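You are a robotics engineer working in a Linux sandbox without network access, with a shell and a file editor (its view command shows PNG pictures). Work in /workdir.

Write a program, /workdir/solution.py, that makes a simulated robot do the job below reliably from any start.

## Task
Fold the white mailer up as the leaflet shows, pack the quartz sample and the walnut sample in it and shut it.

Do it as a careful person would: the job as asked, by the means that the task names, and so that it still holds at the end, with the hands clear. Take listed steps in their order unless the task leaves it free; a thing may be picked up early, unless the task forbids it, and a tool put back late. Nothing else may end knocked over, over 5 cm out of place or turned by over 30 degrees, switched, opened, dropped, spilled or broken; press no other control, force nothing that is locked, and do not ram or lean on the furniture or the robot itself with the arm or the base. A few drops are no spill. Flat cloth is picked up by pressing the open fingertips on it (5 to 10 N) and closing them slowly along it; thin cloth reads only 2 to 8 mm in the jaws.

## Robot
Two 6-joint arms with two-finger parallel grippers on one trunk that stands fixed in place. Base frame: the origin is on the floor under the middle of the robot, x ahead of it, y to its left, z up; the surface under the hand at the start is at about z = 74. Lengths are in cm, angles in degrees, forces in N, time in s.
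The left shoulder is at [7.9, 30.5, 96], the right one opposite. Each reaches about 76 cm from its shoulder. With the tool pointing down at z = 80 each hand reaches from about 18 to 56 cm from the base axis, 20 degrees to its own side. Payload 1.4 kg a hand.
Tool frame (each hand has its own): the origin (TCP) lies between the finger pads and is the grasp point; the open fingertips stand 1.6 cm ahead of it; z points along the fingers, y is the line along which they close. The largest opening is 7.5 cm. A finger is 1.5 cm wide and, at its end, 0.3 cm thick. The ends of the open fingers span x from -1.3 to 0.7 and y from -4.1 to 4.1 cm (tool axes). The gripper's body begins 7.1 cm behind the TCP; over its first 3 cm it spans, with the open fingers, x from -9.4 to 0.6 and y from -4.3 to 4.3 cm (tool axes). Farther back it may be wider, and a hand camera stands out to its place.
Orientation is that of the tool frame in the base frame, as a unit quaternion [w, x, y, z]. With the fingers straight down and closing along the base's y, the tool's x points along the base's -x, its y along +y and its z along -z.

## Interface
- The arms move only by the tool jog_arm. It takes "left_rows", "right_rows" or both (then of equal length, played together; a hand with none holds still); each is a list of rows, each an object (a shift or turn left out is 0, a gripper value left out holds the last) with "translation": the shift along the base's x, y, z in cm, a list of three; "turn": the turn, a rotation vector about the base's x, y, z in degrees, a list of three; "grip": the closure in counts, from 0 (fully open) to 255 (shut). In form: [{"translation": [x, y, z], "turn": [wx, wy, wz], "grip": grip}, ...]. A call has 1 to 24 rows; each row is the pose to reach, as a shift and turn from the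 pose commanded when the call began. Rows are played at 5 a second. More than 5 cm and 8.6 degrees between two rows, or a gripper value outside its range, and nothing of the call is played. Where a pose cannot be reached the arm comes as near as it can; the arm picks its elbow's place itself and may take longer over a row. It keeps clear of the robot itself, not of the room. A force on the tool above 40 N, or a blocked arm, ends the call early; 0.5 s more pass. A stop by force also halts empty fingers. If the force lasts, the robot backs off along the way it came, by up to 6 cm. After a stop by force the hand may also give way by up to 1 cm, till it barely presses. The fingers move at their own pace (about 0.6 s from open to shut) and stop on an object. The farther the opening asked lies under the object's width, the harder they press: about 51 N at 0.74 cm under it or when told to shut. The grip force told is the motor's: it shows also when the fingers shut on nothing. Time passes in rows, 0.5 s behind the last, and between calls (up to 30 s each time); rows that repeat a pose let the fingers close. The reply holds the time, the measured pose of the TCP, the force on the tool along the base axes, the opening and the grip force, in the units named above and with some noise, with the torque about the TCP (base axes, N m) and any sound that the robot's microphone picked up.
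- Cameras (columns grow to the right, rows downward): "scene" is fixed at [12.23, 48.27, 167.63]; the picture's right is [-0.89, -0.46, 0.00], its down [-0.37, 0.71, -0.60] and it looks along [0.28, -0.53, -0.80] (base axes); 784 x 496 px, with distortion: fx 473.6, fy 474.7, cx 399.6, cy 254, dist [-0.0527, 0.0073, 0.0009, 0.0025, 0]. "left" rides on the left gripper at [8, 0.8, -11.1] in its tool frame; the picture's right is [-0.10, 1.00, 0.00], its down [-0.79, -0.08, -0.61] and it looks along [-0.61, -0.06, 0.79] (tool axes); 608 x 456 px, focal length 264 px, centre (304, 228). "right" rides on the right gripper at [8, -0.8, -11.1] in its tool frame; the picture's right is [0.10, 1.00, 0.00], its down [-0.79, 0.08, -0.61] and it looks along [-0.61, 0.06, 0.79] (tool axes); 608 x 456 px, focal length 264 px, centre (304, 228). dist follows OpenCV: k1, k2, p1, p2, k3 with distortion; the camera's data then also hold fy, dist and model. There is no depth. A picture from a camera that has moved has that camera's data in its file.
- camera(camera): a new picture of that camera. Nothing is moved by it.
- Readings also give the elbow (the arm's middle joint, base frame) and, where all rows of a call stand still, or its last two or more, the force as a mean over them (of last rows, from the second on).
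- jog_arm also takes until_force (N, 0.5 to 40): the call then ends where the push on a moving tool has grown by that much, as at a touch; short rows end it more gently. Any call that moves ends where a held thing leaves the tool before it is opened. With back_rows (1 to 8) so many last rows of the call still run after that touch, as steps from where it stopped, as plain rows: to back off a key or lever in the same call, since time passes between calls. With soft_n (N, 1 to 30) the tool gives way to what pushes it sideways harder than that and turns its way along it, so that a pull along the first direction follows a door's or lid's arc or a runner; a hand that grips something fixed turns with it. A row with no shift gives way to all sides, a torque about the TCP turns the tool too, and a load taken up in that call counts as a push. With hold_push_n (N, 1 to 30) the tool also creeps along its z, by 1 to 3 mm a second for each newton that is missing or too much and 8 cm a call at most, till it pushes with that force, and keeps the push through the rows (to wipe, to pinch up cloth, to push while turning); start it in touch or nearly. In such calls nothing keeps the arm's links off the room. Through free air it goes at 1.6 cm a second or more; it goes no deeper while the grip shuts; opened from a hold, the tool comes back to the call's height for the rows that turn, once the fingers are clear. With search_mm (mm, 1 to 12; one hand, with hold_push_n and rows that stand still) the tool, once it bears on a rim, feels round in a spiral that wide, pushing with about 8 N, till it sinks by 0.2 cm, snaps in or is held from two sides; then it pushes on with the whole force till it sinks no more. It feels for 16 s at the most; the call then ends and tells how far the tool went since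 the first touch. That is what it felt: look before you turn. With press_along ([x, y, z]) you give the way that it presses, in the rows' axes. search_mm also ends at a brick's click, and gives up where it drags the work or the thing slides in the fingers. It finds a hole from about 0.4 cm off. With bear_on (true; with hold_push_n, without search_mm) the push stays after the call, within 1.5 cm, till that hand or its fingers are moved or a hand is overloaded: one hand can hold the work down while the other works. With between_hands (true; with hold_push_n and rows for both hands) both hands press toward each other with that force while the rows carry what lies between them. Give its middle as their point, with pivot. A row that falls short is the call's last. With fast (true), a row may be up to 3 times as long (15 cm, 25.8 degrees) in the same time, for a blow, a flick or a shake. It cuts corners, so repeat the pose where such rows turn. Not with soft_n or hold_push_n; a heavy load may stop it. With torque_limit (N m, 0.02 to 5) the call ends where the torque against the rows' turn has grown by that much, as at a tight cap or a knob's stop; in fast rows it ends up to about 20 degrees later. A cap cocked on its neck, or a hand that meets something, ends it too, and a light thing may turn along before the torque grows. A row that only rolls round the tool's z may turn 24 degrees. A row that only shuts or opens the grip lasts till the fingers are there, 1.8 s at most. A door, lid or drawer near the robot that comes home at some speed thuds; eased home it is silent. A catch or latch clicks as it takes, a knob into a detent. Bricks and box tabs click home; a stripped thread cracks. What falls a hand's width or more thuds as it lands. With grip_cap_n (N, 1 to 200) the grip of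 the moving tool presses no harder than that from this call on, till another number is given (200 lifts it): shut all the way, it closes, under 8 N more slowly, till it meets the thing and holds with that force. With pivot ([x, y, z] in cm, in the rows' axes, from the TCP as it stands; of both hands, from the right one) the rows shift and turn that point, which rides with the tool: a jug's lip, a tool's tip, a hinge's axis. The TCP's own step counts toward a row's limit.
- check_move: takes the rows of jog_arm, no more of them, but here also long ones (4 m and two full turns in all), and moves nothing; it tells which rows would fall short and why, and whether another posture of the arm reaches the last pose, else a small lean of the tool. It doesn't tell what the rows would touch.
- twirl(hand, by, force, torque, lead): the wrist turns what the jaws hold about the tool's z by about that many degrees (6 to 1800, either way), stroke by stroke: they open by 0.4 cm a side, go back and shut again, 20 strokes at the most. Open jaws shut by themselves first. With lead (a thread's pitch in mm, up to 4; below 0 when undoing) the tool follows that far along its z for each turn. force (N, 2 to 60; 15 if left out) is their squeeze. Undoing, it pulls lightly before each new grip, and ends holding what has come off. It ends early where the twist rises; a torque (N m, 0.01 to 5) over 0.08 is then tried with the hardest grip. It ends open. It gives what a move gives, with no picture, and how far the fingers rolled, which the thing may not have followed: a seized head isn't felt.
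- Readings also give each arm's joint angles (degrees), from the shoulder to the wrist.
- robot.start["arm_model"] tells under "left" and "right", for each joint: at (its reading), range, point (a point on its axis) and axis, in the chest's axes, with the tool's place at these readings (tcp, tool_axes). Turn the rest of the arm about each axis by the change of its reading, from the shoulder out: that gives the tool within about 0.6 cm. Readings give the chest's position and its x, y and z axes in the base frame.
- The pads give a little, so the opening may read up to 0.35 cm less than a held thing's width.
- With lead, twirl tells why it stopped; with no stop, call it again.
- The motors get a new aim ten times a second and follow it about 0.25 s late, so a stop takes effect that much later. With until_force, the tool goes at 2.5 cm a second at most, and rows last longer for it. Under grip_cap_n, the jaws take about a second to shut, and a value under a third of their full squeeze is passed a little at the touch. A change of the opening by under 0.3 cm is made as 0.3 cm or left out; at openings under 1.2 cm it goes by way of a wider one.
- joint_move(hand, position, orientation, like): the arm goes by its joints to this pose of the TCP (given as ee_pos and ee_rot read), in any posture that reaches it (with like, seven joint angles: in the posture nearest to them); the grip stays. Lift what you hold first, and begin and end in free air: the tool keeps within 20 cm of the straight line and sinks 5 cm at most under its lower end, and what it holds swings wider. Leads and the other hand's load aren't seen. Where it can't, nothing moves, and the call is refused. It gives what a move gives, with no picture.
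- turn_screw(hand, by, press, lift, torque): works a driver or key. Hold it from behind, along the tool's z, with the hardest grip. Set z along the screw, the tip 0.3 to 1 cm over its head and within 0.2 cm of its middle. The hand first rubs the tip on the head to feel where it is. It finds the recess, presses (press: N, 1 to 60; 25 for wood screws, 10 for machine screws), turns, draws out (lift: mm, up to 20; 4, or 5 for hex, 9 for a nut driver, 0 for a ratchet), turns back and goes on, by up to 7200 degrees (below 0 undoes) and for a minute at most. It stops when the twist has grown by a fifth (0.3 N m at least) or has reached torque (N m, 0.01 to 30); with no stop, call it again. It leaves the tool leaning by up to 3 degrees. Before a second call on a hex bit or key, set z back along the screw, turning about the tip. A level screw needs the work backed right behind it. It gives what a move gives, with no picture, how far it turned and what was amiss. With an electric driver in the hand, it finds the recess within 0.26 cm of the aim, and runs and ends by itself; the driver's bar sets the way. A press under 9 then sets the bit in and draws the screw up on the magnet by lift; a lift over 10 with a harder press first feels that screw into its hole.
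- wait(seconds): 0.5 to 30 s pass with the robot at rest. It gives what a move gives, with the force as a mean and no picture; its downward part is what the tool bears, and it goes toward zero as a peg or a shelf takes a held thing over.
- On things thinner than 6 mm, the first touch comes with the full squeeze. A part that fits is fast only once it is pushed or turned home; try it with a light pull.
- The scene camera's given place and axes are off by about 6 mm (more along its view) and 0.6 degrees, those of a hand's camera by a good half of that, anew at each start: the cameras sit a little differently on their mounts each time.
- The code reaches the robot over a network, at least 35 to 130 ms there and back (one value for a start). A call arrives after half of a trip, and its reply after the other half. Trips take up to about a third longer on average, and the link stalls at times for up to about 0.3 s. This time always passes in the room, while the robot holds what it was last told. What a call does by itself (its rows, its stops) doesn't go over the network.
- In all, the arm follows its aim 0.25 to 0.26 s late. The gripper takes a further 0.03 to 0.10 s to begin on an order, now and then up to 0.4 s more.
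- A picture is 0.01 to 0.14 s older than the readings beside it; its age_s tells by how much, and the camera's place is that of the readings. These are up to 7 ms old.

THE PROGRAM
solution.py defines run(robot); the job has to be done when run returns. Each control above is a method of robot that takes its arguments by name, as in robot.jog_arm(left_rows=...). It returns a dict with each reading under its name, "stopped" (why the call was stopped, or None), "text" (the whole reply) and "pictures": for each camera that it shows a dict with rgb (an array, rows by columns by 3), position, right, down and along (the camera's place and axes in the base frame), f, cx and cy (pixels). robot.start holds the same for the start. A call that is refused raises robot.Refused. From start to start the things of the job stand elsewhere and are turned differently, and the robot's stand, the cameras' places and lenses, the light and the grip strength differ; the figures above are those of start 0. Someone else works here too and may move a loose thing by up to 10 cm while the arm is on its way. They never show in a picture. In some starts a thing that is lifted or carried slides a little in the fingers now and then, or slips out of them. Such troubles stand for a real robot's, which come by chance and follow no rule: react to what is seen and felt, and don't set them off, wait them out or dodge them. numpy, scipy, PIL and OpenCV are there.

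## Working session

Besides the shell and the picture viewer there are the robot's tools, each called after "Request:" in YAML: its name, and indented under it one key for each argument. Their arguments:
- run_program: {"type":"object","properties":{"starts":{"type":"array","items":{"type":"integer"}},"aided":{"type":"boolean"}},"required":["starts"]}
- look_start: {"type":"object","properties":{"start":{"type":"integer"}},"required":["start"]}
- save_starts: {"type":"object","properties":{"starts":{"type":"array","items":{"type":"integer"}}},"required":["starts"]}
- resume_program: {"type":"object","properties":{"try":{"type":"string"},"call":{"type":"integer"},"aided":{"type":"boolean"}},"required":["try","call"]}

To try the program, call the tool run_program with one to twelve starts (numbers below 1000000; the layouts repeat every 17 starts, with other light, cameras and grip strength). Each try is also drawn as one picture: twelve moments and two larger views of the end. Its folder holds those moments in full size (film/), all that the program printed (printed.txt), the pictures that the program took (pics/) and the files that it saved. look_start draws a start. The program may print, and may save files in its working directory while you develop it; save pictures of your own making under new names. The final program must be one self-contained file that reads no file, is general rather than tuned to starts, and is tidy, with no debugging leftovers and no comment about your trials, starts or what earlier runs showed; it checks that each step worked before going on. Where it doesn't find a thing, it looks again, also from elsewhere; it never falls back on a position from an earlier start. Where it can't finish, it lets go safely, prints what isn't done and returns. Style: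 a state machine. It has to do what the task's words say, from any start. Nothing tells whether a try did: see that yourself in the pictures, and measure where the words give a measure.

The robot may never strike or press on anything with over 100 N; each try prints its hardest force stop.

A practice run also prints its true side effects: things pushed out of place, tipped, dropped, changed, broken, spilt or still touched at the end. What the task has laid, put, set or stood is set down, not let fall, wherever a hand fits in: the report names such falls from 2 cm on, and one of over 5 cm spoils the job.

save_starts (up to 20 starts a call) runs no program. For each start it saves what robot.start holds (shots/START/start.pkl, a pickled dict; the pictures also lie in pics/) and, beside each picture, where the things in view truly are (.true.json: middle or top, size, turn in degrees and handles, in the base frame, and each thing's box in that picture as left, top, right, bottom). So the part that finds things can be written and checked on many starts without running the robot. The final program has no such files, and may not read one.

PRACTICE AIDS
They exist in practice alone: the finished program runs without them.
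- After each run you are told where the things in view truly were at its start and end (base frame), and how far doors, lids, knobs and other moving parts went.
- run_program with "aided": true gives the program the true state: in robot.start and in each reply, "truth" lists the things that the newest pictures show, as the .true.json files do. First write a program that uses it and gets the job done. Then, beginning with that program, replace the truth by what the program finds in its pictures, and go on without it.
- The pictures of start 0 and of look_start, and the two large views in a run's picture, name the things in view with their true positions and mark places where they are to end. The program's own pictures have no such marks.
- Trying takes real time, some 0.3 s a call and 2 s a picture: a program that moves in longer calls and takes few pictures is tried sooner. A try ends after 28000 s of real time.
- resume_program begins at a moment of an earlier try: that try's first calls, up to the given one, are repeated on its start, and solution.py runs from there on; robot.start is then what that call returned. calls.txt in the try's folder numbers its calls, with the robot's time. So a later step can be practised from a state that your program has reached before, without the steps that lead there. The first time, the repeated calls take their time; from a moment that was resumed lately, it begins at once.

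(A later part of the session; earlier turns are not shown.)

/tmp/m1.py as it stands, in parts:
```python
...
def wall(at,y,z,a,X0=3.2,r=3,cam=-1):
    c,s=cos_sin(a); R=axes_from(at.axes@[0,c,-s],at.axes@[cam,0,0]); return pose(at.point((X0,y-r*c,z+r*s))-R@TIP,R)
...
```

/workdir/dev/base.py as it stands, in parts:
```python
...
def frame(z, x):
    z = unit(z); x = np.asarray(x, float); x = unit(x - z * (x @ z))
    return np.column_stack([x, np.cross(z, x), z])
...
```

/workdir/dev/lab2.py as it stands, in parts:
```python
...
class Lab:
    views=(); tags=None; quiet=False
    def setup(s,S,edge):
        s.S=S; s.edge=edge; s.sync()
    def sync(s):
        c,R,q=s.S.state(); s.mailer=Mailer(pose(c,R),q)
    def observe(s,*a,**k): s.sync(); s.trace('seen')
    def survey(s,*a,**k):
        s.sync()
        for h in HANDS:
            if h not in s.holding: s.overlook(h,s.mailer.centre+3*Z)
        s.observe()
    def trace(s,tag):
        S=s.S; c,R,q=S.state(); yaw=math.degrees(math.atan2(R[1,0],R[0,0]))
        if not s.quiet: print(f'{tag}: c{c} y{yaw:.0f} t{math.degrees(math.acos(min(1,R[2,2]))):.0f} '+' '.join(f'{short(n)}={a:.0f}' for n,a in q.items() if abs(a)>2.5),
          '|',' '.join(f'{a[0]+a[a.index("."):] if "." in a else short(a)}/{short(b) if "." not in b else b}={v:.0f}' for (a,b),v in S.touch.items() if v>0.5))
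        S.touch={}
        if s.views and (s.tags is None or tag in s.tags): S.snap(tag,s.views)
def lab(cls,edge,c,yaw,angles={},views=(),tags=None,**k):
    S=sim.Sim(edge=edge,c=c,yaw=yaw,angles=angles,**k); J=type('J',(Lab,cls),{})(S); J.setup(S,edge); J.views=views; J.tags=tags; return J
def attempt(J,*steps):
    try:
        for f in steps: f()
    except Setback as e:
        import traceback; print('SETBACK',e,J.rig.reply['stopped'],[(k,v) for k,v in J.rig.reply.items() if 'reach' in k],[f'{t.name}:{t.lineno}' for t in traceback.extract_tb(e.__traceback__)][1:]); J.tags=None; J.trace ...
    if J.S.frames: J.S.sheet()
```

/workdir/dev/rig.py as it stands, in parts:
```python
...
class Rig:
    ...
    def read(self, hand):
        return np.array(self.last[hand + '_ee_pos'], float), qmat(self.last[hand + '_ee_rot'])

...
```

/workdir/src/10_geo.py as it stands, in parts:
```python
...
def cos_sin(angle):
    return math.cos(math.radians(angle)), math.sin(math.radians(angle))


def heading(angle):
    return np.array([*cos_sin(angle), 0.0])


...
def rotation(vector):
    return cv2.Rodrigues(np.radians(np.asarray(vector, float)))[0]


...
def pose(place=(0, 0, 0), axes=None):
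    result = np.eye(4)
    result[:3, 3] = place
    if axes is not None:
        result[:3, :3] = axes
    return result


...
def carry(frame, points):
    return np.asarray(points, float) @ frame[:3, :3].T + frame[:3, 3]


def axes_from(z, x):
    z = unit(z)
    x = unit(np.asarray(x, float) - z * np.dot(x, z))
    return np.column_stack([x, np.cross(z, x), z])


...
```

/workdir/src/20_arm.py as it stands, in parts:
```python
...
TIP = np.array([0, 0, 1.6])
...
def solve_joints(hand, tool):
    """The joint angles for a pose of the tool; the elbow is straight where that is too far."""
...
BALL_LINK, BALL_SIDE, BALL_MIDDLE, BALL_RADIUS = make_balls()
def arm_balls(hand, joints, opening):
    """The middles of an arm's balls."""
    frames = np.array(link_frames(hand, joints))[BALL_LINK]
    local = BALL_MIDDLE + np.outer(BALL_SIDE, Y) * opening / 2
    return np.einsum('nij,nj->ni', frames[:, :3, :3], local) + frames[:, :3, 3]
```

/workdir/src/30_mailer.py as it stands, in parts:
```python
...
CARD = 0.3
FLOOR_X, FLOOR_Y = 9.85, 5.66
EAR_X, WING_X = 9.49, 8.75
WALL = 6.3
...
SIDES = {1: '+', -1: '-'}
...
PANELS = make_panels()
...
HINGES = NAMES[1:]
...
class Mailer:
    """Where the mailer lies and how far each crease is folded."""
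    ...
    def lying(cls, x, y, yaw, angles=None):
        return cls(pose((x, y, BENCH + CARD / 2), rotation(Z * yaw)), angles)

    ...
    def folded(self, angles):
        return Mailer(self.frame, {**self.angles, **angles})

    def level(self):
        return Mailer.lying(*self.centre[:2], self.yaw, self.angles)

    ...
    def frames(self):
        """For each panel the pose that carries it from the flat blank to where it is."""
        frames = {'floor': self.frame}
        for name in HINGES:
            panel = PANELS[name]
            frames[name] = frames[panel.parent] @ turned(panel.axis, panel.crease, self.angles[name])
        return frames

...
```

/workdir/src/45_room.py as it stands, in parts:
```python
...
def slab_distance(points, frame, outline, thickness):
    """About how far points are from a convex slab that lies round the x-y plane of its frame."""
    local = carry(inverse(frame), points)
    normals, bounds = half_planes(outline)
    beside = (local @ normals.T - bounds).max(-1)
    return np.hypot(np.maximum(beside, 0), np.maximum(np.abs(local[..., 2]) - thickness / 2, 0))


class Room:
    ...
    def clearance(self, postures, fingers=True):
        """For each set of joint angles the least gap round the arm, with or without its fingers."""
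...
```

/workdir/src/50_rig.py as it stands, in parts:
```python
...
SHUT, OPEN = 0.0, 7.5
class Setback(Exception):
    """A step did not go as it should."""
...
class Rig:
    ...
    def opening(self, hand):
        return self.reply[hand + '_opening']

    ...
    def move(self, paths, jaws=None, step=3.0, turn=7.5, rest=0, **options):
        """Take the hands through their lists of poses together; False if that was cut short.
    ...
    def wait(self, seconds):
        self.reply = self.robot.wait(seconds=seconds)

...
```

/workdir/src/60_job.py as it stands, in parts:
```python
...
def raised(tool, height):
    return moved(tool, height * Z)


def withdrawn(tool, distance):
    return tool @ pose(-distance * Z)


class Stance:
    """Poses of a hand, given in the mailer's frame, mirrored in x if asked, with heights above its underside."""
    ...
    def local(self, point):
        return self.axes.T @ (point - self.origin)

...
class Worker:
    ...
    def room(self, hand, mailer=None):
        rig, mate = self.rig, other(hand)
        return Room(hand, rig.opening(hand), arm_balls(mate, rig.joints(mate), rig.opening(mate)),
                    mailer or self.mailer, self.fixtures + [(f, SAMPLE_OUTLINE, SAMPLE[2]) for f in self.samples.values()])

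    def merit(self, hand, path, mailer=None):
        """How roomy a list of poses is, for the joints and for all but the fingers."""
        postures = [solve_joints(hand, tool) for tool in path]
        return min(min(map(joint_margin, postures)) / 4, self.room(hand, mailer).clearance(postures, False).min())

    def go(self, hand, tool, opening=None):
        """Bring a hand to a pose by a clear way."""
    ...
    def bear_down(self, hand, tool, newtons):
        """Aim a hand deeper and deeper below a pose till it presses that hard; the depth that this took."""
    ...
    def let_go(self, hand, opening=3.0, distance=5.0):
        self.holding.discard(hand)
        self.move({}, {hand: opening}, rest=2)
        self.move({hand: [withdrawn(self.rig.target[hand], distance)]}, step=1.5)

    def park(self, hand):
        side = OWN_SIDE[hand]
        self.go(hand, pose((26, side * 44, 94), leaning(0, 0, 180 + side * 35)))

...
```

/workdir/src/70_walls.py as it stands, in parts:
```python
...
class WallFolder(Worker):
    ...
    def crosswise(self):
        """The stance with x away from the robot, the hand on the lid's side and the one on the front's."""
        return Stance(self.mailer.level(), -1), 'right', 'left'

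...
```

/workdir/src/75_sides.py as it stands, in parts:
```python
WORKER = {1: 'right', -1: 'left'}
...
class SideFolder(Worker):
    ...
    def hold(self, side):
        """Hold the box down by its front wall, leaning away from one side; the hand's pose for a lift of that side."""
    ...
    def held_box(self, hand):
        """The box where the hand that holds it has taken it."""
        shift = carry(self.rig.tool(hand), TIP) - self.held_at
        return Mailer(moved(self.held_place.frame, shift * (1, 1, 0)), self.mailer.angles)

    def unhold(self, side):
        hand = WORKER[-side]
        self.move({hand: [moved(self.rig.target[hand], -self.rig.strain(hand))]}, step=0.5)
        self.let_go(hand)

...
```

```bash
cd /workdir; cat > /tmp/l2.py <<'E'
exec(open('/workdir/dev/lab2.py').read())
TRAY={n:90 for n in HINGES if n[:3] not in('lid','tuc','win')}
class Exp(SideFolder, WallFolder): pass
J=lab(Exp,23.5,(38,4),-90,{})
J.park('left');J.park('right')
def worst(hand,P,op):
    best=(9,)
    for q in P:
        B=arm_balls(hand,q,op)
        for n,f in J.mailer.frames().items():
            if n=='floor': continue
            d=slab_distance(B,f,PANELS[n].outline,CARD)-BALL_RADIUS; k=d.argmin(); best=min(best,(round(float(d[k]),1),n,int(BALL_LINK[k]),tuple(BALL_MIDDLE[k].round().astype(int).tolist())))
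    return best
for cx,cy,yaw in ((38,4,-90),(38,-6,-90),(38,4,-70),(38,4,-55),(38,4,-40),(38,14,-55)):
  J.mailer=Mailer.lying(cx,cy,yaw,TRAY)
  for hand,z in (('left',0.3+0.9),):
   for tilt in (0,6,12):
    res=[]
    for lean,flip,off in itertools.product(range(-50,51,10),(1,-1),(0,1.5,-1.5)):
        f=J.mailer.frame@pose((0,0.38+tilt/15,z-0.15),rotation(X*tilt)); c,s=cos_sin(lean); axes=axes_from(f[:3,:3]@(s,0,-c),flip*f[:3,0])
        g=pose(carry(f,(off,0,-0.4))-axes@TIP,axes); path=[raised(g,h) for h in (0,3,6.5)]
        P=[solve_joints(hand,t) for t in path]
        if min(map(joint_margin,P))>4: res.append((worst(hand,P,5.2),round(min(map(joint_margin,P))),lean,flip,off))
    print(cx,cy,yaw,tilt,sorted(res,reverse=True)[:2])
E
python /tmp/l2.py
```

```text
38 4 -90 0 [((-1.3, 'wing+', 3, (-6, 0, 7)), 16, -10, -1, 1.5), ((-1.6, 'rim-', 6, (-1, -3, -8)), 8, 50, 1, -1.5)]
38 4 -90 6 [((-0.4, 'lid', 3, (-6, 0, 7)), 35, 0, -1, 1.5), ((-0.6, 'outer+', 6, (-8, -1, -6)), 23, -10, -1, 1.5)]
38 4 -90 12 [((0.3, 'tuck', 3, (-6, 0, 7)), 46, 0, -1, -1.5), ((0.3, 'front', 6, (-1, -1, -6)), 56, 10, -1, -1.5)]
38 -6 -90 0 [((-1.7, 'tuck', 3, (-6, 0, 7)), 50, 50, -1, -1.5), ((-1.9, 'tuck', 3, (-6, 0, 7)), 8, 0, -1, 0)]
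38 -6 -90 6 [((0.1, 'lid', 3, (-6, 0, 7)), 10, 0, -1, 1.5), ((-0.4, 'tuck', 3, (-6, 0, 7)), 19, 0, -1, 0)]
38 -6 -90 12 [((0.4, 'front', 6, (-1, -1, -6)), 31, 0, -1, -1.5), ((0.3, 'front', 6, (-1, -1, -6)), 46, 10, -1, -1.5)]
38 4 -70 0 [((-0.2, 'lid', 6, (-6, 1, -6)), 26, 0, -1, 1.5), ((-0.5, 'inner+', 6, (-6, 1, -5)), 8, -10, -1, 1.5)]
38 4 -70 6 [((0.2, 'lid', 6, (-1, 1, -6)), 62, 20, -1, 0), ((0.2, 'lid', 6, (-1, 1, -6)), 60, 20, -1, 1.5)]
38 4 -70 12 [((0.4, 'front', 6, (-1, -1, -6)), 40, 0, -1, -1.5), ((0.3, 'front', 6, (-1, -1, -6)), 54, 10, -1, -1.5)]
38 4 -55 0 [((-0.2, 'lid', 6, (-1, 1, -6)), 40, 40, -1, -1.5), ((-0.2, 'lid', 6, (-1, 1, -6)), 31, 0, -1, -1.5)]
38 4 -55 6 [((0.2, 'lid', 6, (-1, 1, -6)), 62, 20, -1, 0), ((0.2, 'lid', 6, (-1, 1, -6)), 61, 20, -1, 1.5)]
38 4 -55 12 [((0.4, 'front', 6, (-1, -1, -6)), 35, 0, -1, -1.5), ((0.3, 'front', 6, (-1, -1, -6)), 51, 10, -1, -1.5)]
38 4 -40 0 [((-0.2, 'lid', 6, (-3, 1, -6)), 62, 20, -1, -1.5), ((-0.2, 'lid', 6, (-3, 1, -6)), 61, 20, -1, 0)]
38 4 -40 6 [((0.2, 'lid', 6, (-1, 1, -6)), 62, 20, -1, -1.5), ((0.2, 'lid', 6, (-1, 1, -6)), 61, 20, -1, 0)]
38 4 -40 12 [((0.4, 'front', 6, (-1, -1, -6)), 31, 0, -1, -1.5), ((0.3, 'front', 6, (-1, -1, -6)), 47, 10, -1, -1.5)]
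38 14 -55 0 [((-0.2, 'lid', 6, (-3, 1, -6)), 35, 0, -1, 1.5), ((-0.5, 'lid', 3, (-6, 0, 7)), 37, 0, -1, 0)]
38 14 -55 6 [((0.2, 'lid', 6, (-1, 1, -6)), 55, 10, -1, -1.5), ((0.2, 'lid', 6, (-1, 1, -6)), 54, 10, -1, 0)]
38 14 -55 12 [((0.4, 'front', 6, (-1, -1, -6)), 46, 0, -1, -1.5), ((0.3, 'front', 6, (-1, -1, -6)), 58, 10, -1, 0)]
```

```bash
cd /workdir
cat > src/80_lid.py <<'E'
TUCK_R, WING_R, WING_Z = 3.4, 4.3, 11.6


class Closer(Worker):
    """Creases the tuck flap and the wings, and shuts the lid."""

    def crease_tuck(self, side):
        """Take the tuck flap by one end and roll it over, while the lid stays as it is."""
        hand, place = WORKER[side], self.held_box(WORKER[-side])
        start = place.angles['tuck']

        def jaws(angle, slant, out=0.0):
            c, s = cos_sin(slant)
            axes = axes_from((-side * c, -s, 0), -Y)
            grip = pose(np.array([side * 5.6, PANELS['tuck'].crease[1] + TUCK_R - 0.6, 0]) - axes @ TIP, axes)
            return withdrawn(place.folded({'tuck': angle}).frames()['tuck'] @ grip, out)
        angles = np.linspace(start, 116, 24)
        slant = max((10, 15, 20, 30), key=lambda s: min(2, self.merit(hand, [jaws(start, s, 5)]),
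                    *(self.merit(hand, [jaws(a, s)], place.folded({'tuck': a})) for a in angles[::4])))
        self.go(hand, jaws(start, slant, 5), 3.5)
        self.move({hand: [jaws(start, slant)]}, step=1.2)
        self.move({}, {hand: SHUT}, rest=3)
        self.trace(f'taken {slant}')
        if self.rig.opening(hand) < 0.1:
            raise Setback('the jaws have missed the tuck flap')
        self.move({hand: [jaws(angle, slant) for angle in angles]})
        self.rig.wait(6)
        self.trace('held')
        self.move({hand: [jaws(angle, slant) for angle in np.linspace(116, 68, 10)]})
        self.let_go(hand)
        self.mailer = place.folded({'tuck': 68})

    def fold_wing(self, side):
        """Push a wing round from behind till it nearly lies on the lid."""
        hand, name, place = WORKER[side], 'wing' + SIDES[side], self.held_box(WORKER[-side])
        at, lean = Stance(place, side), 68

        def push(angle):
            (c, s), gap = cos_sin(angle), np.interp(angle, (0, 150), (0.7, -0.2))
            back = at.axes @ heading(np.interp(angle, (20, 150), (-8, -42))) * cos_sin(lean)[1] + Z * cos_sin(lean)[0]
            axes = axes_from(-back, np.cross(back, Z) * side)
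            crease = carry(place.frames()['lid'], (side * WING_X, 11.95 + WING_Z - WALL, 0))
            tip = crease + at.axes @ (WING_R * c + gap * s, -WING_R * s + gap * c, 0)
            return pose(tip - axes @ TIP, axes)
        start = place.angles[name] - 30
        self.go(hand, push(start), SHUT)
        for a, b in ((start, 45), (45, 90), (90, 150)):
            self.move({hand: [push(angle) for angle in np.linspace(a, b, 12)]})
            self.trace(f'at {b}')
        self.rig.wait(6)
        self.trace('held')
        self.move({hand: [push(angle) for angle in np.linspace(150, 70, 10)] + [withdrawn(push(70), 3)]})
        self.mailer = place.folded({name: 88})

    def tuck_in(self):
        """Lead the tuck flap in behind the front wall with one fingertip, against a finger behind the box."""
        place, at = self.mailer, Stance(self.mailer)
        lid, tuck = place.angles['lid'], place.angles['tuck']

        def push(lid_angle, tuck_angle, gap=0.0):
            frame = place.folded({'lid': lid_angle, 'tuck': tuck_angle}).frames()['tuck']
            tip = at.local(carry(frame, (0, PANELS['tuck'].crease[1] + 3.6, -CARD / 2 - gap)))
            return at.hand(tip, (0, -np.interp(lid_angle + tuck_angle, (70, 165), (30, 62))), 0)

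        def backstop(gap):
            return at.hand((0, FLOOR_Y + CARD / 2 + gap, 4.8), (0, 55), 0)
        self.go('right', backstop(2), SHUT)
        self.go('left', push(lid, tuck, 2), SHUT)
        self.move({'right': [backstop(0.3)], 'left': [push(lid, tuck, 0.3)]}, step=1)
        for a, b in ((0, 0.3), (0.3, 0.6), (0.6, 1)):
            shares = np.linspace(a, b, 8)
            self.move({'left': [push(lid + s * (52 - lid), tuck + s * (112 - tuck), 0.3 - s * 1.2) for s in shares],
                       'right': [backstop(0.3 - 1.2 * s) for s in shares]})
            self.trace(f'share {b}')
        self.move({'left': [push(angle, 112, -0.9) for angle in np.linspace(52, 68, 8)]})
        self.rig.wait(4)
        self.trace('entered')
        self.move({'left': [push(68, 112, 3)], 'right': [backstop(3)]}, step=0.8)
        self.mailer = place.folded({'lid': 68, 'tuck': 102})
        self.trace('released')

    def press_lid(self):
        place, at = self.mailer, Stance(self.mailer)

        def press(angle, gap=0.0):
            frame = place.folded({'lid': angle}).frames()['lid']
            return at.hand(at.local(carry(frame, (0, 21.0, -CARD / 2 - gap))), (0, -10), 0)
        self.go('left', press(place.angles['lid'], 2.5), SHUT)
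        self.move({'left': [press(angle) for angle in np.linspace(place.angles['lid'], 90, 8)]}, step=1)
        self.trace('down')
        self.bear_down('left', press(90), 15)
        self.rig.wait(6)
        self.trace('pressed')
        self.move({'left': [press(90, 5)]}, step=1)
        self.mailer = place.folded({'lid': 90, 'tuck': 90})
E
cat >> dev/lab2.py <<'E'
TRAY={n:90 for n in HINGES if n[:3] not in('lid','tuc','win')}
def rigid_tray(J,packed=True):
    S=J.S
    for n in TRAY: S.m.jnt_stiffness[S.m.joint(n).id]=30; S.m.dof_damping[S.m.joint(n).dofadr[0]]=0.3; S.m.dof_armature[S.m.joint(n).dofadr[0]]=1e-3
    S.frac=np.array([1.0 if n in TRAY else 0.6 for n in S.hn])
    if packed:
        for n,z in(('quartz',1.06),('walnut',2.87)):
            a=S.m.joint(n).qposadr[0]; S.d.qpos[a:a+3]=carry(J.mailer.frame,(0,-0.3,z))/100; y=math.radians(J.mailer.yaw); S.d.qpos[a+3:a+7]=[math.cos(y/2),0,0,math.sin(y/2)]
_short=short
def short(n): return _short(n)
E
sed -i "s/for n,a in q.items() if abs(a)>2.5)/for n,a in q.items() if abs(a)>2.5 and not (s.hide and n in TRAY))/; s/views=(); tags=None; quiet=False/views=(); tags=None; quiet=False; hide=False/" dev/lab2.py
cat > /tmp/l3.py <<'E'
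exec(open('/workdir/dev/lab2.py').read())
class Exp(Closer, SideFolder, WallFolder): pass
J=lab(Exp,23.5,(38,4),-90,TRAY,views=[(200,25,130),(90,10,130)],tags=('held','failed')); J.hide=True; rigid_tray(J)
attempt(J,lambda:J.park('left'),lambda:J.park('right'),lambda:J.hold(-1),lambda:J.crease_tuck(-1),lambda:J.trace('rest'),J.sync,lambda:J.fold_wing(-1),lambda:J.unhold(-1),J.survey,lambda:J.hold(1),lambda:J.fold_wing(1),lambda:J.trace('rest'))
E
time python /tmp/l3.py
```

```text
taken 10: c[38.   4.  74.3] y-90 t1  | r.f-0/front=27 r.f+0/front=27 r.f+1/front=9 r.f-1/front=12 l.f+0/tuck=27 l.f-0/tuck=28
SETBACK a move was cut short None [('left hand out of reach', 'row 18 [40.6 11.2 91.6] [ -7.  35. 152. -95. -73.  88.]')] ['<lambda>:4', 'crease_tuck:26', 'move:99']
failed: c[38.3  3.9 74.2] y-92 t0 lid=7 tuck=73 | l.f+0/tuck=29 l.f-0/tuck=27 r.f+0/front=26 r.f+1/front=5 r.f-0/front=28 r.f-1/front=12
real	0m9.481s
user	0m9.241s
sys	0m0.141s
```

```bash
cd /workdir; cat > /tmp/l4.py <<'E'
exec(open('/workdir/dev/lab2.py').read())
class Exp(Closer, SideFolder, WallFolder): pass
J=lab(Exp,23.5,(38,4),-90,{})
J.park('left');J.park('right')
for cx,cy,yaw in ((38,4,-90),(42,0,-90),(44,-4,-90),(40,4,-110),(42,0,-110),(42,0,-125),(42,0,-70),(42,0,-55)):
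  place=Mailer.lying(cx,cy,yaw,TRAY); J.mailer=place
  for side in (-1,1):
    hand=WORKER[side]; res=[]
    for slant,flip,lid in itertools.product((0,10,20,30,45,60),(1,-1),(0,)):
        c,s=cos_sin(slant); axes=axes_from((-side*c,-s,0),-Y*flip)
        grip=pose(np.array([side*5.6,PANELS['tuck'].crease[1]+TUCK_R-0.6,0])-axes@TIP,axes)
        M=[place.folded({'tuck':a,'lid':lid}) for a in np.linspace(0,116,7)]
        T=[m.frames()['tuck']@grip for m in M]; P=[solve_joints(hand,t) for t in T]
        jump=max(np.abs(a-b).max() for a,b in zip(P,P[1:]))
        res.append((round(min(map(joint_margin,P))),round(float(min(J.room(hand,m).clearance([p],False)[0] for m,p in zip(M,P))),1),slant,flip,round(jump)))
    print(cx,cy,yaw,hand,sorted(res,reverse=True)[:4])
E
python /tmp/l4.py
```

```text
38 4 -90 left [(-11, 0.7, 0, 1, 19), (-21, 0.2, 10, -1, 23), (-31, 0.8, 20, -1, 27), (-39, 1.9, 10, 1, 28)]
38 4 -90 right [(-8, 0.7, 0, 1, 19), (-20, 0.8, 20, -1, 19), (-26, 1.9, 10, 1, 19), (-28, 0.2, 10, -1, 12)]
42 0 -90 left [(-2, 0.7, 0, 1, 19), (-10, 0.2, 10, -1, 16), (-18, 0.8, 20, -1, 24), (-23, 1.9, 10, 1, 21)]
42 0 -90 right [(-2, 0.7, 0, 1, 19), (-10, 0.2, 10, -1, 16), (-18, 0.8, 20, -1, 24), (-23, 1.9, 10, 1, 21)]
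44 -4 -90 left [(2, 0.7, 0, 1, 19), (-10, 0.8, 20, -1, 21), (-14, 1.9, 10, 1, 18), (-19, 1.5, 30, -1, 25)]
44 -4 -90 right [(1, 0.7, 0, 1, 19), (-10, 0.2, 10, -1, 24), (-20, 0.8, 20, -1, 27), (-26, 1.9, 10, 1, 27)]
40 4 -110 left [(-41, 3.0, 45, -1, 43), (-41, 1.5, 30, -1, 52), (-46, 2.0, 60, -1, 44), (-53, 0.2, 45, 1, 47)]
40 4 -110 right [(-19, 0.7, 0, 1, 19), (-31, 1.9, 10, 1, 17), (-37, 1.5, 30, -1, 23), (-37, 0.8, 20, -1, 15)]
42 0 -110 left [(-27, 1.5, 30, -1, 40), (-30, 0.8, 20, -1, 49), (-32, 3.0, 45, -1, 46), (-38, 2.0, 60, -1, 63)]
42 0 -110 right [(-18, 0.7, 0, 1, 19), (-30, 0.8, 20, -1, 16), (-32, 1.9, 10, 1, 18), (-37, 1.5, 30, -1, 24)]
42 0 -125 left [(-33, 3.0, 45, -1, 56), (-34, 2.0, 60, -1, 44), (-41, 1.5, 30, -1, 96), (-44, 0.2, 60, 1, 47)]
42 0 -125 right [(-28, 0.7, 0, 1, 19), (-37, -0.3, 10, 1, 19), (-42, -1.0, 20, 1, 25), (-45, 0.7, 30, -1, 24)]
42 0 -70 left [(-18, 0.7, 0, 1, 19), (-30, 0.8, 20, -1, 16), (-32, 1.9, 10, 1, 18), (-37, 1.5, 30, -1, 24)]
42 0 -70 right [(-27, 1.5, 30, -1, 40), (-30, 0.8, 20, -1, 49), (-32, 3.0, 45, -1, 46), (-38, 2.0, 60, -1, 63)]
42 0 -55 left [(-28, 0.7, 0, 1, 19), (-37, -0.3, 10, 1, 19), (-42, -1.0, 20, 1, 25), (-45, 0.7, 30, -1, 24)]
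42 0 -55 right [(-33, 3.0, 45, -1, 56), (-34, 2.0, 60, -1, 44), (-41, 1.5, 30, -1, 96), (-44, 0.2, 60, 1, 47)]
```

```bash
cd /workdir
python - <<'E'
s=open('src/80_lid.py').read()
a=s.index("    def crease_tuck"); b=s.index("    def fold_wing"); c=s.index("    def tuck_in")
s=s[:a].replace("TUCK_R, WING_R, WING_Z = 3.4, 4.3, 11.6","WING_R, WING_Z = 4.3, 11.6")+s[b:c]+'''    def on_lid(self, panel, radius, lid, tuck=0, gap=0.0):
        """A point outside the lid or the tuck flap, so far from its crease, as crosswise() counts places."""
        frame = self.mailer.level().folded({'lid': lid, 'tuck': tuck}).frames()[panel]
        return self.crosswise()[0].local(carry(frame, PANELS[panel].crease + (0, radius, -CARD / 2 - gap)))

    def lower_lid(self):
        """Bring the lid down, its wings inside the side walls, till the flat tuck flap lies on the front wall."""
        at, hand, _ = self.crosswise()

        def push(angle, gap=0.0):
            return at.hand(self.on_lid('lid', 9, angle, gap=gap), (0, np.interp(angle, (0, 90), (62, 20))))
        start = self.mailer.angles['lid']
        self.go(hand, push(start, 2.5), SHUT)
        for a, b in ((start, 30), (30, 60), (60, 88)):
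            self.move({hand: [push(angle) for angle in np.linspace(a, b, 16)]})
            self.trace(f'lid {b}')
        self.rig.wait(4)
        self.move({hand: [push(angle) for angle in np.linspace(88, 45, 10)] + [push(45, 2.5)]})
        self.survey([self.mailer.folded({'lid': angle}) for angle in (45, 55, 65, 75, 85)], ['lid'])

    def tuck_in(self):
        """Fold the tuck flap over the front wall's edge, let the lid rise, and push the flap in behind the wall."""
        at, holder, tucker = self.crosswise()

        def straddle(lid, press, gap=0.0):
            """Jaws with one fingertip on the lid and one behind the back wall."""
            upper, lower = self.on_lid('lid', 3.8, lid, gap=gap), np.array([0, FLOOR_Y + CARD / 2 + gap, 4.0])
            _, y, z = upper - lower
            return at.hand((upper + lower) / 2 - press, (0, math.degrees(math.atan2(z, -y)))), math.hypot(y, z)

        def push(lid, tuck, gap):
            tip = self.on_lid('tuck', np.interp(tuck, (76, 100), (4.7, 3.5)), lid, tuck, gap)
            return at.hand(tip, (0, -np.interp(lid + tuck, (90, 160), (20, 62))))

        def play(*steps, count=10):
            """Each step is the lid's angle, the flap's, and the depths that the two hands aim at."""
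            rows = [row for a, b in zip(steps, steps[1:]) for row in np.linspace(a, b, count)[1:]]
            jaws = [straddle(lid, np.array([0, back, down])) for lid, _, back, down, _ in rows]
            self.move({holder: [tool for tool, _ in jaws],
                       tucker: [push(lid, tuck, -depth) for lid, tuck, _, _, depth in rows]},
                      {holder: [width for _, width in jaws]})
        start = self.mailer.angles['lid']
        self.go(holder, *straddle(start, 0, 1.2))
        jaws = [straddle(lid, Z * down) for lid, down in np.linspace((start, 0), (88, 0.3), 14)]
        self.move({holder: [tool for tool, _ in jaws]}, {holder: [width for _, width in jaws]})
        self.trace('held down')
        self.go(tucker, push(88, 0, 3), SHUT)
        steps = [(88, 0, 0, 0.3, -1), (85, 45, 0, 0.3, 0.3), (80, 76, 0.3, 0.3, 0.7), (70, 92, 0.5, 0.3, 1.0),
                 (56, 110, 0.7, 0.1, 1.2), (70, 110, 0.7, 0.5, 1.2)]
        for a, b in zip(steps, steps[1:]):
            play(a, b)
            self.trace(str(b[:2]))
        self.move({tucker: [push(70, 110, 3)], holder: [straddle(74, 0.5 * Z)[0]]}, step=0.8)
        self.trace('released')
        jaws = [straddle(lid, 0.5 * Z) for lid in np.linspace(74, 90, 6)]
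        self.move({holder: [tool for tool, _ in jaws]}, {holder: [width for _, width in jaws]})
        self.trace('down')
        self.let_go(holder, OPEN)
        self.mailer = self.mailer.folded({'lid': 85, 'tuck': 95})
        self.trace('let go')

    def press_lid(self):
        at, _, hand = self.crosswise()

        def press(angle, gap=0.0):
            return at.hand(self.on_lid('lid', 9.3, angle, gap=gap), (0, -10))
        self.go(hand, press(self.mailer.angles['lid'], 2.5), SHUT)
        self.move({hand: [press(angle) for angle in np.linspace(self.mailer.angles['lid'], 90, 6)]}, step=1)
        self.bear_down(hand, press(90), 15)
        self.rig.wait(6)
        self.trace('pressed')
        self.move({hand: [press(90, 5)]}, step=1)
        self.mailer = self.mailer.folded({'lid': 90, 'tuck': 90})
'''
open('src/80_lid.py','w').write(s)
E
cat > /tmp/l3.py <<'E'
exec(open('/workdir/dev/lab2.py').read())
class Exp(Closer, SideFolder, WallFolder): pass
J=lab(Exp,23.5,(38,4),-90,TRAY,views=[(200,25,130),(90,10,130)],tags=('held','failed')); J.hide=True; rigid_tray(J)
attempt(J,lambda:J.park('left'),lambda:J.park('right'),lambda:J.hold(-1),lambda:J.fold_wing(-1),lambda:J.unhold(-1),J.survey,lambda:J.hold(1),lambda:J.fold_wing(1),lambda:J.trace('rest'))
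E
cat > /tmp/l5.py <<'E'
exec(open('/workdir/dev/lab2.py').read())
class Exp(Closer, SideFolder, WallFolder): pass
J=lab(Exp,23.5,(40,3),180,{**TRAY,'wing+':86,'wing-':86},views=[(180,5,110)]); J.hide=True; rigid_tray(J); J.S.cardcard=True
attempt(J,lambda:J.park('left'),lambda:J.park('right'),J.lower_lid,J.tuck_in,J.press_lid,lambda:J.trace('end'))
E
python /tmp/l3.py; python /tmp/l5.py | sed -E 's/ (fe|be|r|i|o)[+-]\/(fe|be|r|i|o|front|back|floor)[+-]?=[0-9]+//g; s/ (front|back|floor)\/(fe|be|r|i|o)[+-]=[0-9]+//g'
```

```text
at 45: c[38.1  4.  74.3] y-91 t1 lid=7 w-=33 | r.f-0/front=27 r.f+0/front=27 r.f+1/front=9 r.f-1/front=12 l.f+0/w-=7 l.f-0/w-=4
at 90: c[38.3  3.9 74.3] y-92 t1 lid=5 w-=84 | l.f+0/w-=7 r.f+0/front=26 r.f+1/front=10 r.f-0/front=26
at 150: c[39.   3.4 74.2] y-96 t0 w-=129 | l.f+0/w-=9 r.f+0/front=26 r.f+1/front=12 r.f-0/front=27
held: c[38.9  3.4 74.2] y-96 t0 w-=132 | l.f+0/w-=8 r.f+0/front=17 r.f+1/front=12 r.f-0/front=27
seen: c[38.2  3.8 74.2] y-91 t0 lid=3 w-=76 | l.f+0/w-=6 r.f+0/front=27 r.f+1/front=13 r.f-0/front=27
at 45: c[38.3  3.8 74.3] y-90 t1 lid=7 w+=37 w-=76 | l.f+0/front=20 l.f-0/front=26 l.f+1/front=18 r.f-0/w+=5 r.f+0/w+=4 l.motor/tuck=1
at 90: c[38.4  3.9 74.3] y-90 t1 lid=7 w+=85 w-=76 | l.f+0/front=26 l.f+1/front=16 l.f-0/front=26 r.f-0/w+=6
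at 150: c[39.   4.4 74.2] y-86 t0 w+=132 w-=76 | l.f+0/front=27 l.f+1/front=11 l.f-0/front=26 r.f-0/w+=9 l.f-1/front=9
held: c[38.9  4.4 74.2] y-87 t0 w+=134 w-=76 | l.f+0/front=26 l.f-0/front=18 l.f-1/front=12 r.f-0/w+=8
rest: c[38.4  4.1 74.3] y-89 t1 lid=4 w+=77 w-=76 | l.f+0/front=27 l.f-0/front=26 l.f-1/front=10 r.f-0/w+=6 l.f+1/front=12
lid 30: c[40.   3.  74.2] y-180 t0 lid=29 w+=87 w-=87 | quartz/floor=4 quartz/walnut=1 r.f-0/lid=2 w-/i-=1 w+/i+=1
lid 60: c[40.   3.  74.2] y-180 t0 lid=57 w+=89 w-=89 | r.f-0/lid=3 quartz/floor=4 w+/i+=1 w-/i-=1 quartz/walnut=1 r.f+0/lid=4
lid 88: c[40.   3.  74.2] y-180 t0 lid=85 w+=89 w-=89 | r.f+0/lid=4 quartz/floor=8 w-/i-=1 quartz/walnut=2 w+/i+=1
seen: c[40.   3.  74.2] y-180 t0 lid=50 w+=89 w-=89 | r.f+0/lid=4 quartz/floor=4 w+/i+=2 w-/i-=2 quartz/walnut=2
held down: c[40.1  3.2 74.2] y-180 t0 lid=82 w+=89 w-=89 | quartz/floor=11 w+/i+=1 w-/i-=1 quartz/walnut=2 r.f+0/lid=7 r.f-0/back=4
(85, 45): c[40.1  3.2 74.2] y-180 t0 lid=86 tuck=43 w+=89 w-=89 | r.f+0/lid=13 quartz/floor=11 w+/i+=1 w-/i-=1 quartz/walnut=3 l.f-0/tuck=8 front/tuck=10
(80, 76): c[40.1  2.7 74.2] y180 t0 lid=84 tuck=65 w+=89 w-=89 | l.f-0/tuck=8 quartz/floor=13 front/tuck=49 quartz/walnut=3 r.f+0/lid=16 w+/i+=1 w-/i-=1 r.f-0/back=13 l.f+0/tuck=17
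(70, 92): c[40.1  2.5 74.2] y180 t0 lid=77 tuck=83 w+=89 w-=89 | l.f+0/tuck=16 l.f-0/tuck=3 r.f+0/lid=13 r.f-0/back=13 quartz/floor=12 front/tuck=41 w+/i+=1 w-/i-=1 quartz/walnut=3
(56, 110): c[40.1  2.4 74.8] y180 t6 lid=73 tuck=89 w+=89 w-=89 | l.f+0/tuck=20 r.f+0/lid=16 r.f-0/back=16 quartz/floor=4 quartz/walnut=1 front/tuck=15 w+/i+=1 w-/i-=1
(70, 110): c[40.1  2.4 74.2] y180 t0 lid=73 tuck=89 w+=89 w-=89 | l.f+0/tuck=36 r.f+0/lid=26 r.f-0/back=26 quartz/floor=3 front/tuck=39 quartz/walnut=1
released: c[40.2  2.5 74.2] y180 t0 lid=76 tuck=54 w+=89 w-=89 | l.f+0/tuck=34 r.f+0/lid=22 r.f-0/back=13 quartz/floor=8 front/tuck=37 w+/i+=1 w-/i-=1 quartz/walnut=3 l.f-0/tuck=4
down: c[40.2  3.  74.2] y180 t0 lid=86 tuck=50 w+=89 w-=89 | l.f-0/tuck=3 r.f+0/lid=16 quartz/floor=8 quartz/walnut=2 r.f-0/back=19 w+/i+=1 w-/i-=2 front/tuck=4
let go: c[40.1  3.5 74.2] y-180 t0 lid=78 tuck=57 w+=89 w-=89 | r.f+0/lid=10 quartz/floor=15 quartz/walnut=5 w-/i-=2 w+/i+=1 l.f-0/tuck=3
pressed: c[40.2  0.7 74.2] y177 t0 lid=85 tuck=60 w+=89 w-=89 | l.f-0/tuck=7 quartz/floor=15 w+/i+=2 quartz/walnut=3 w-/i-=1 l.f+0/tuck=13 front/tuck=20
end: c[40.3  0.6 74.2] y177 t0 lid=58 tuck=52 w+=89 w-=89 | l.f+0/tuck=7 quartz/floor=14 front/tuck=11 w+/i+=1 w-/i-=1 quartz/walnut=3
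```

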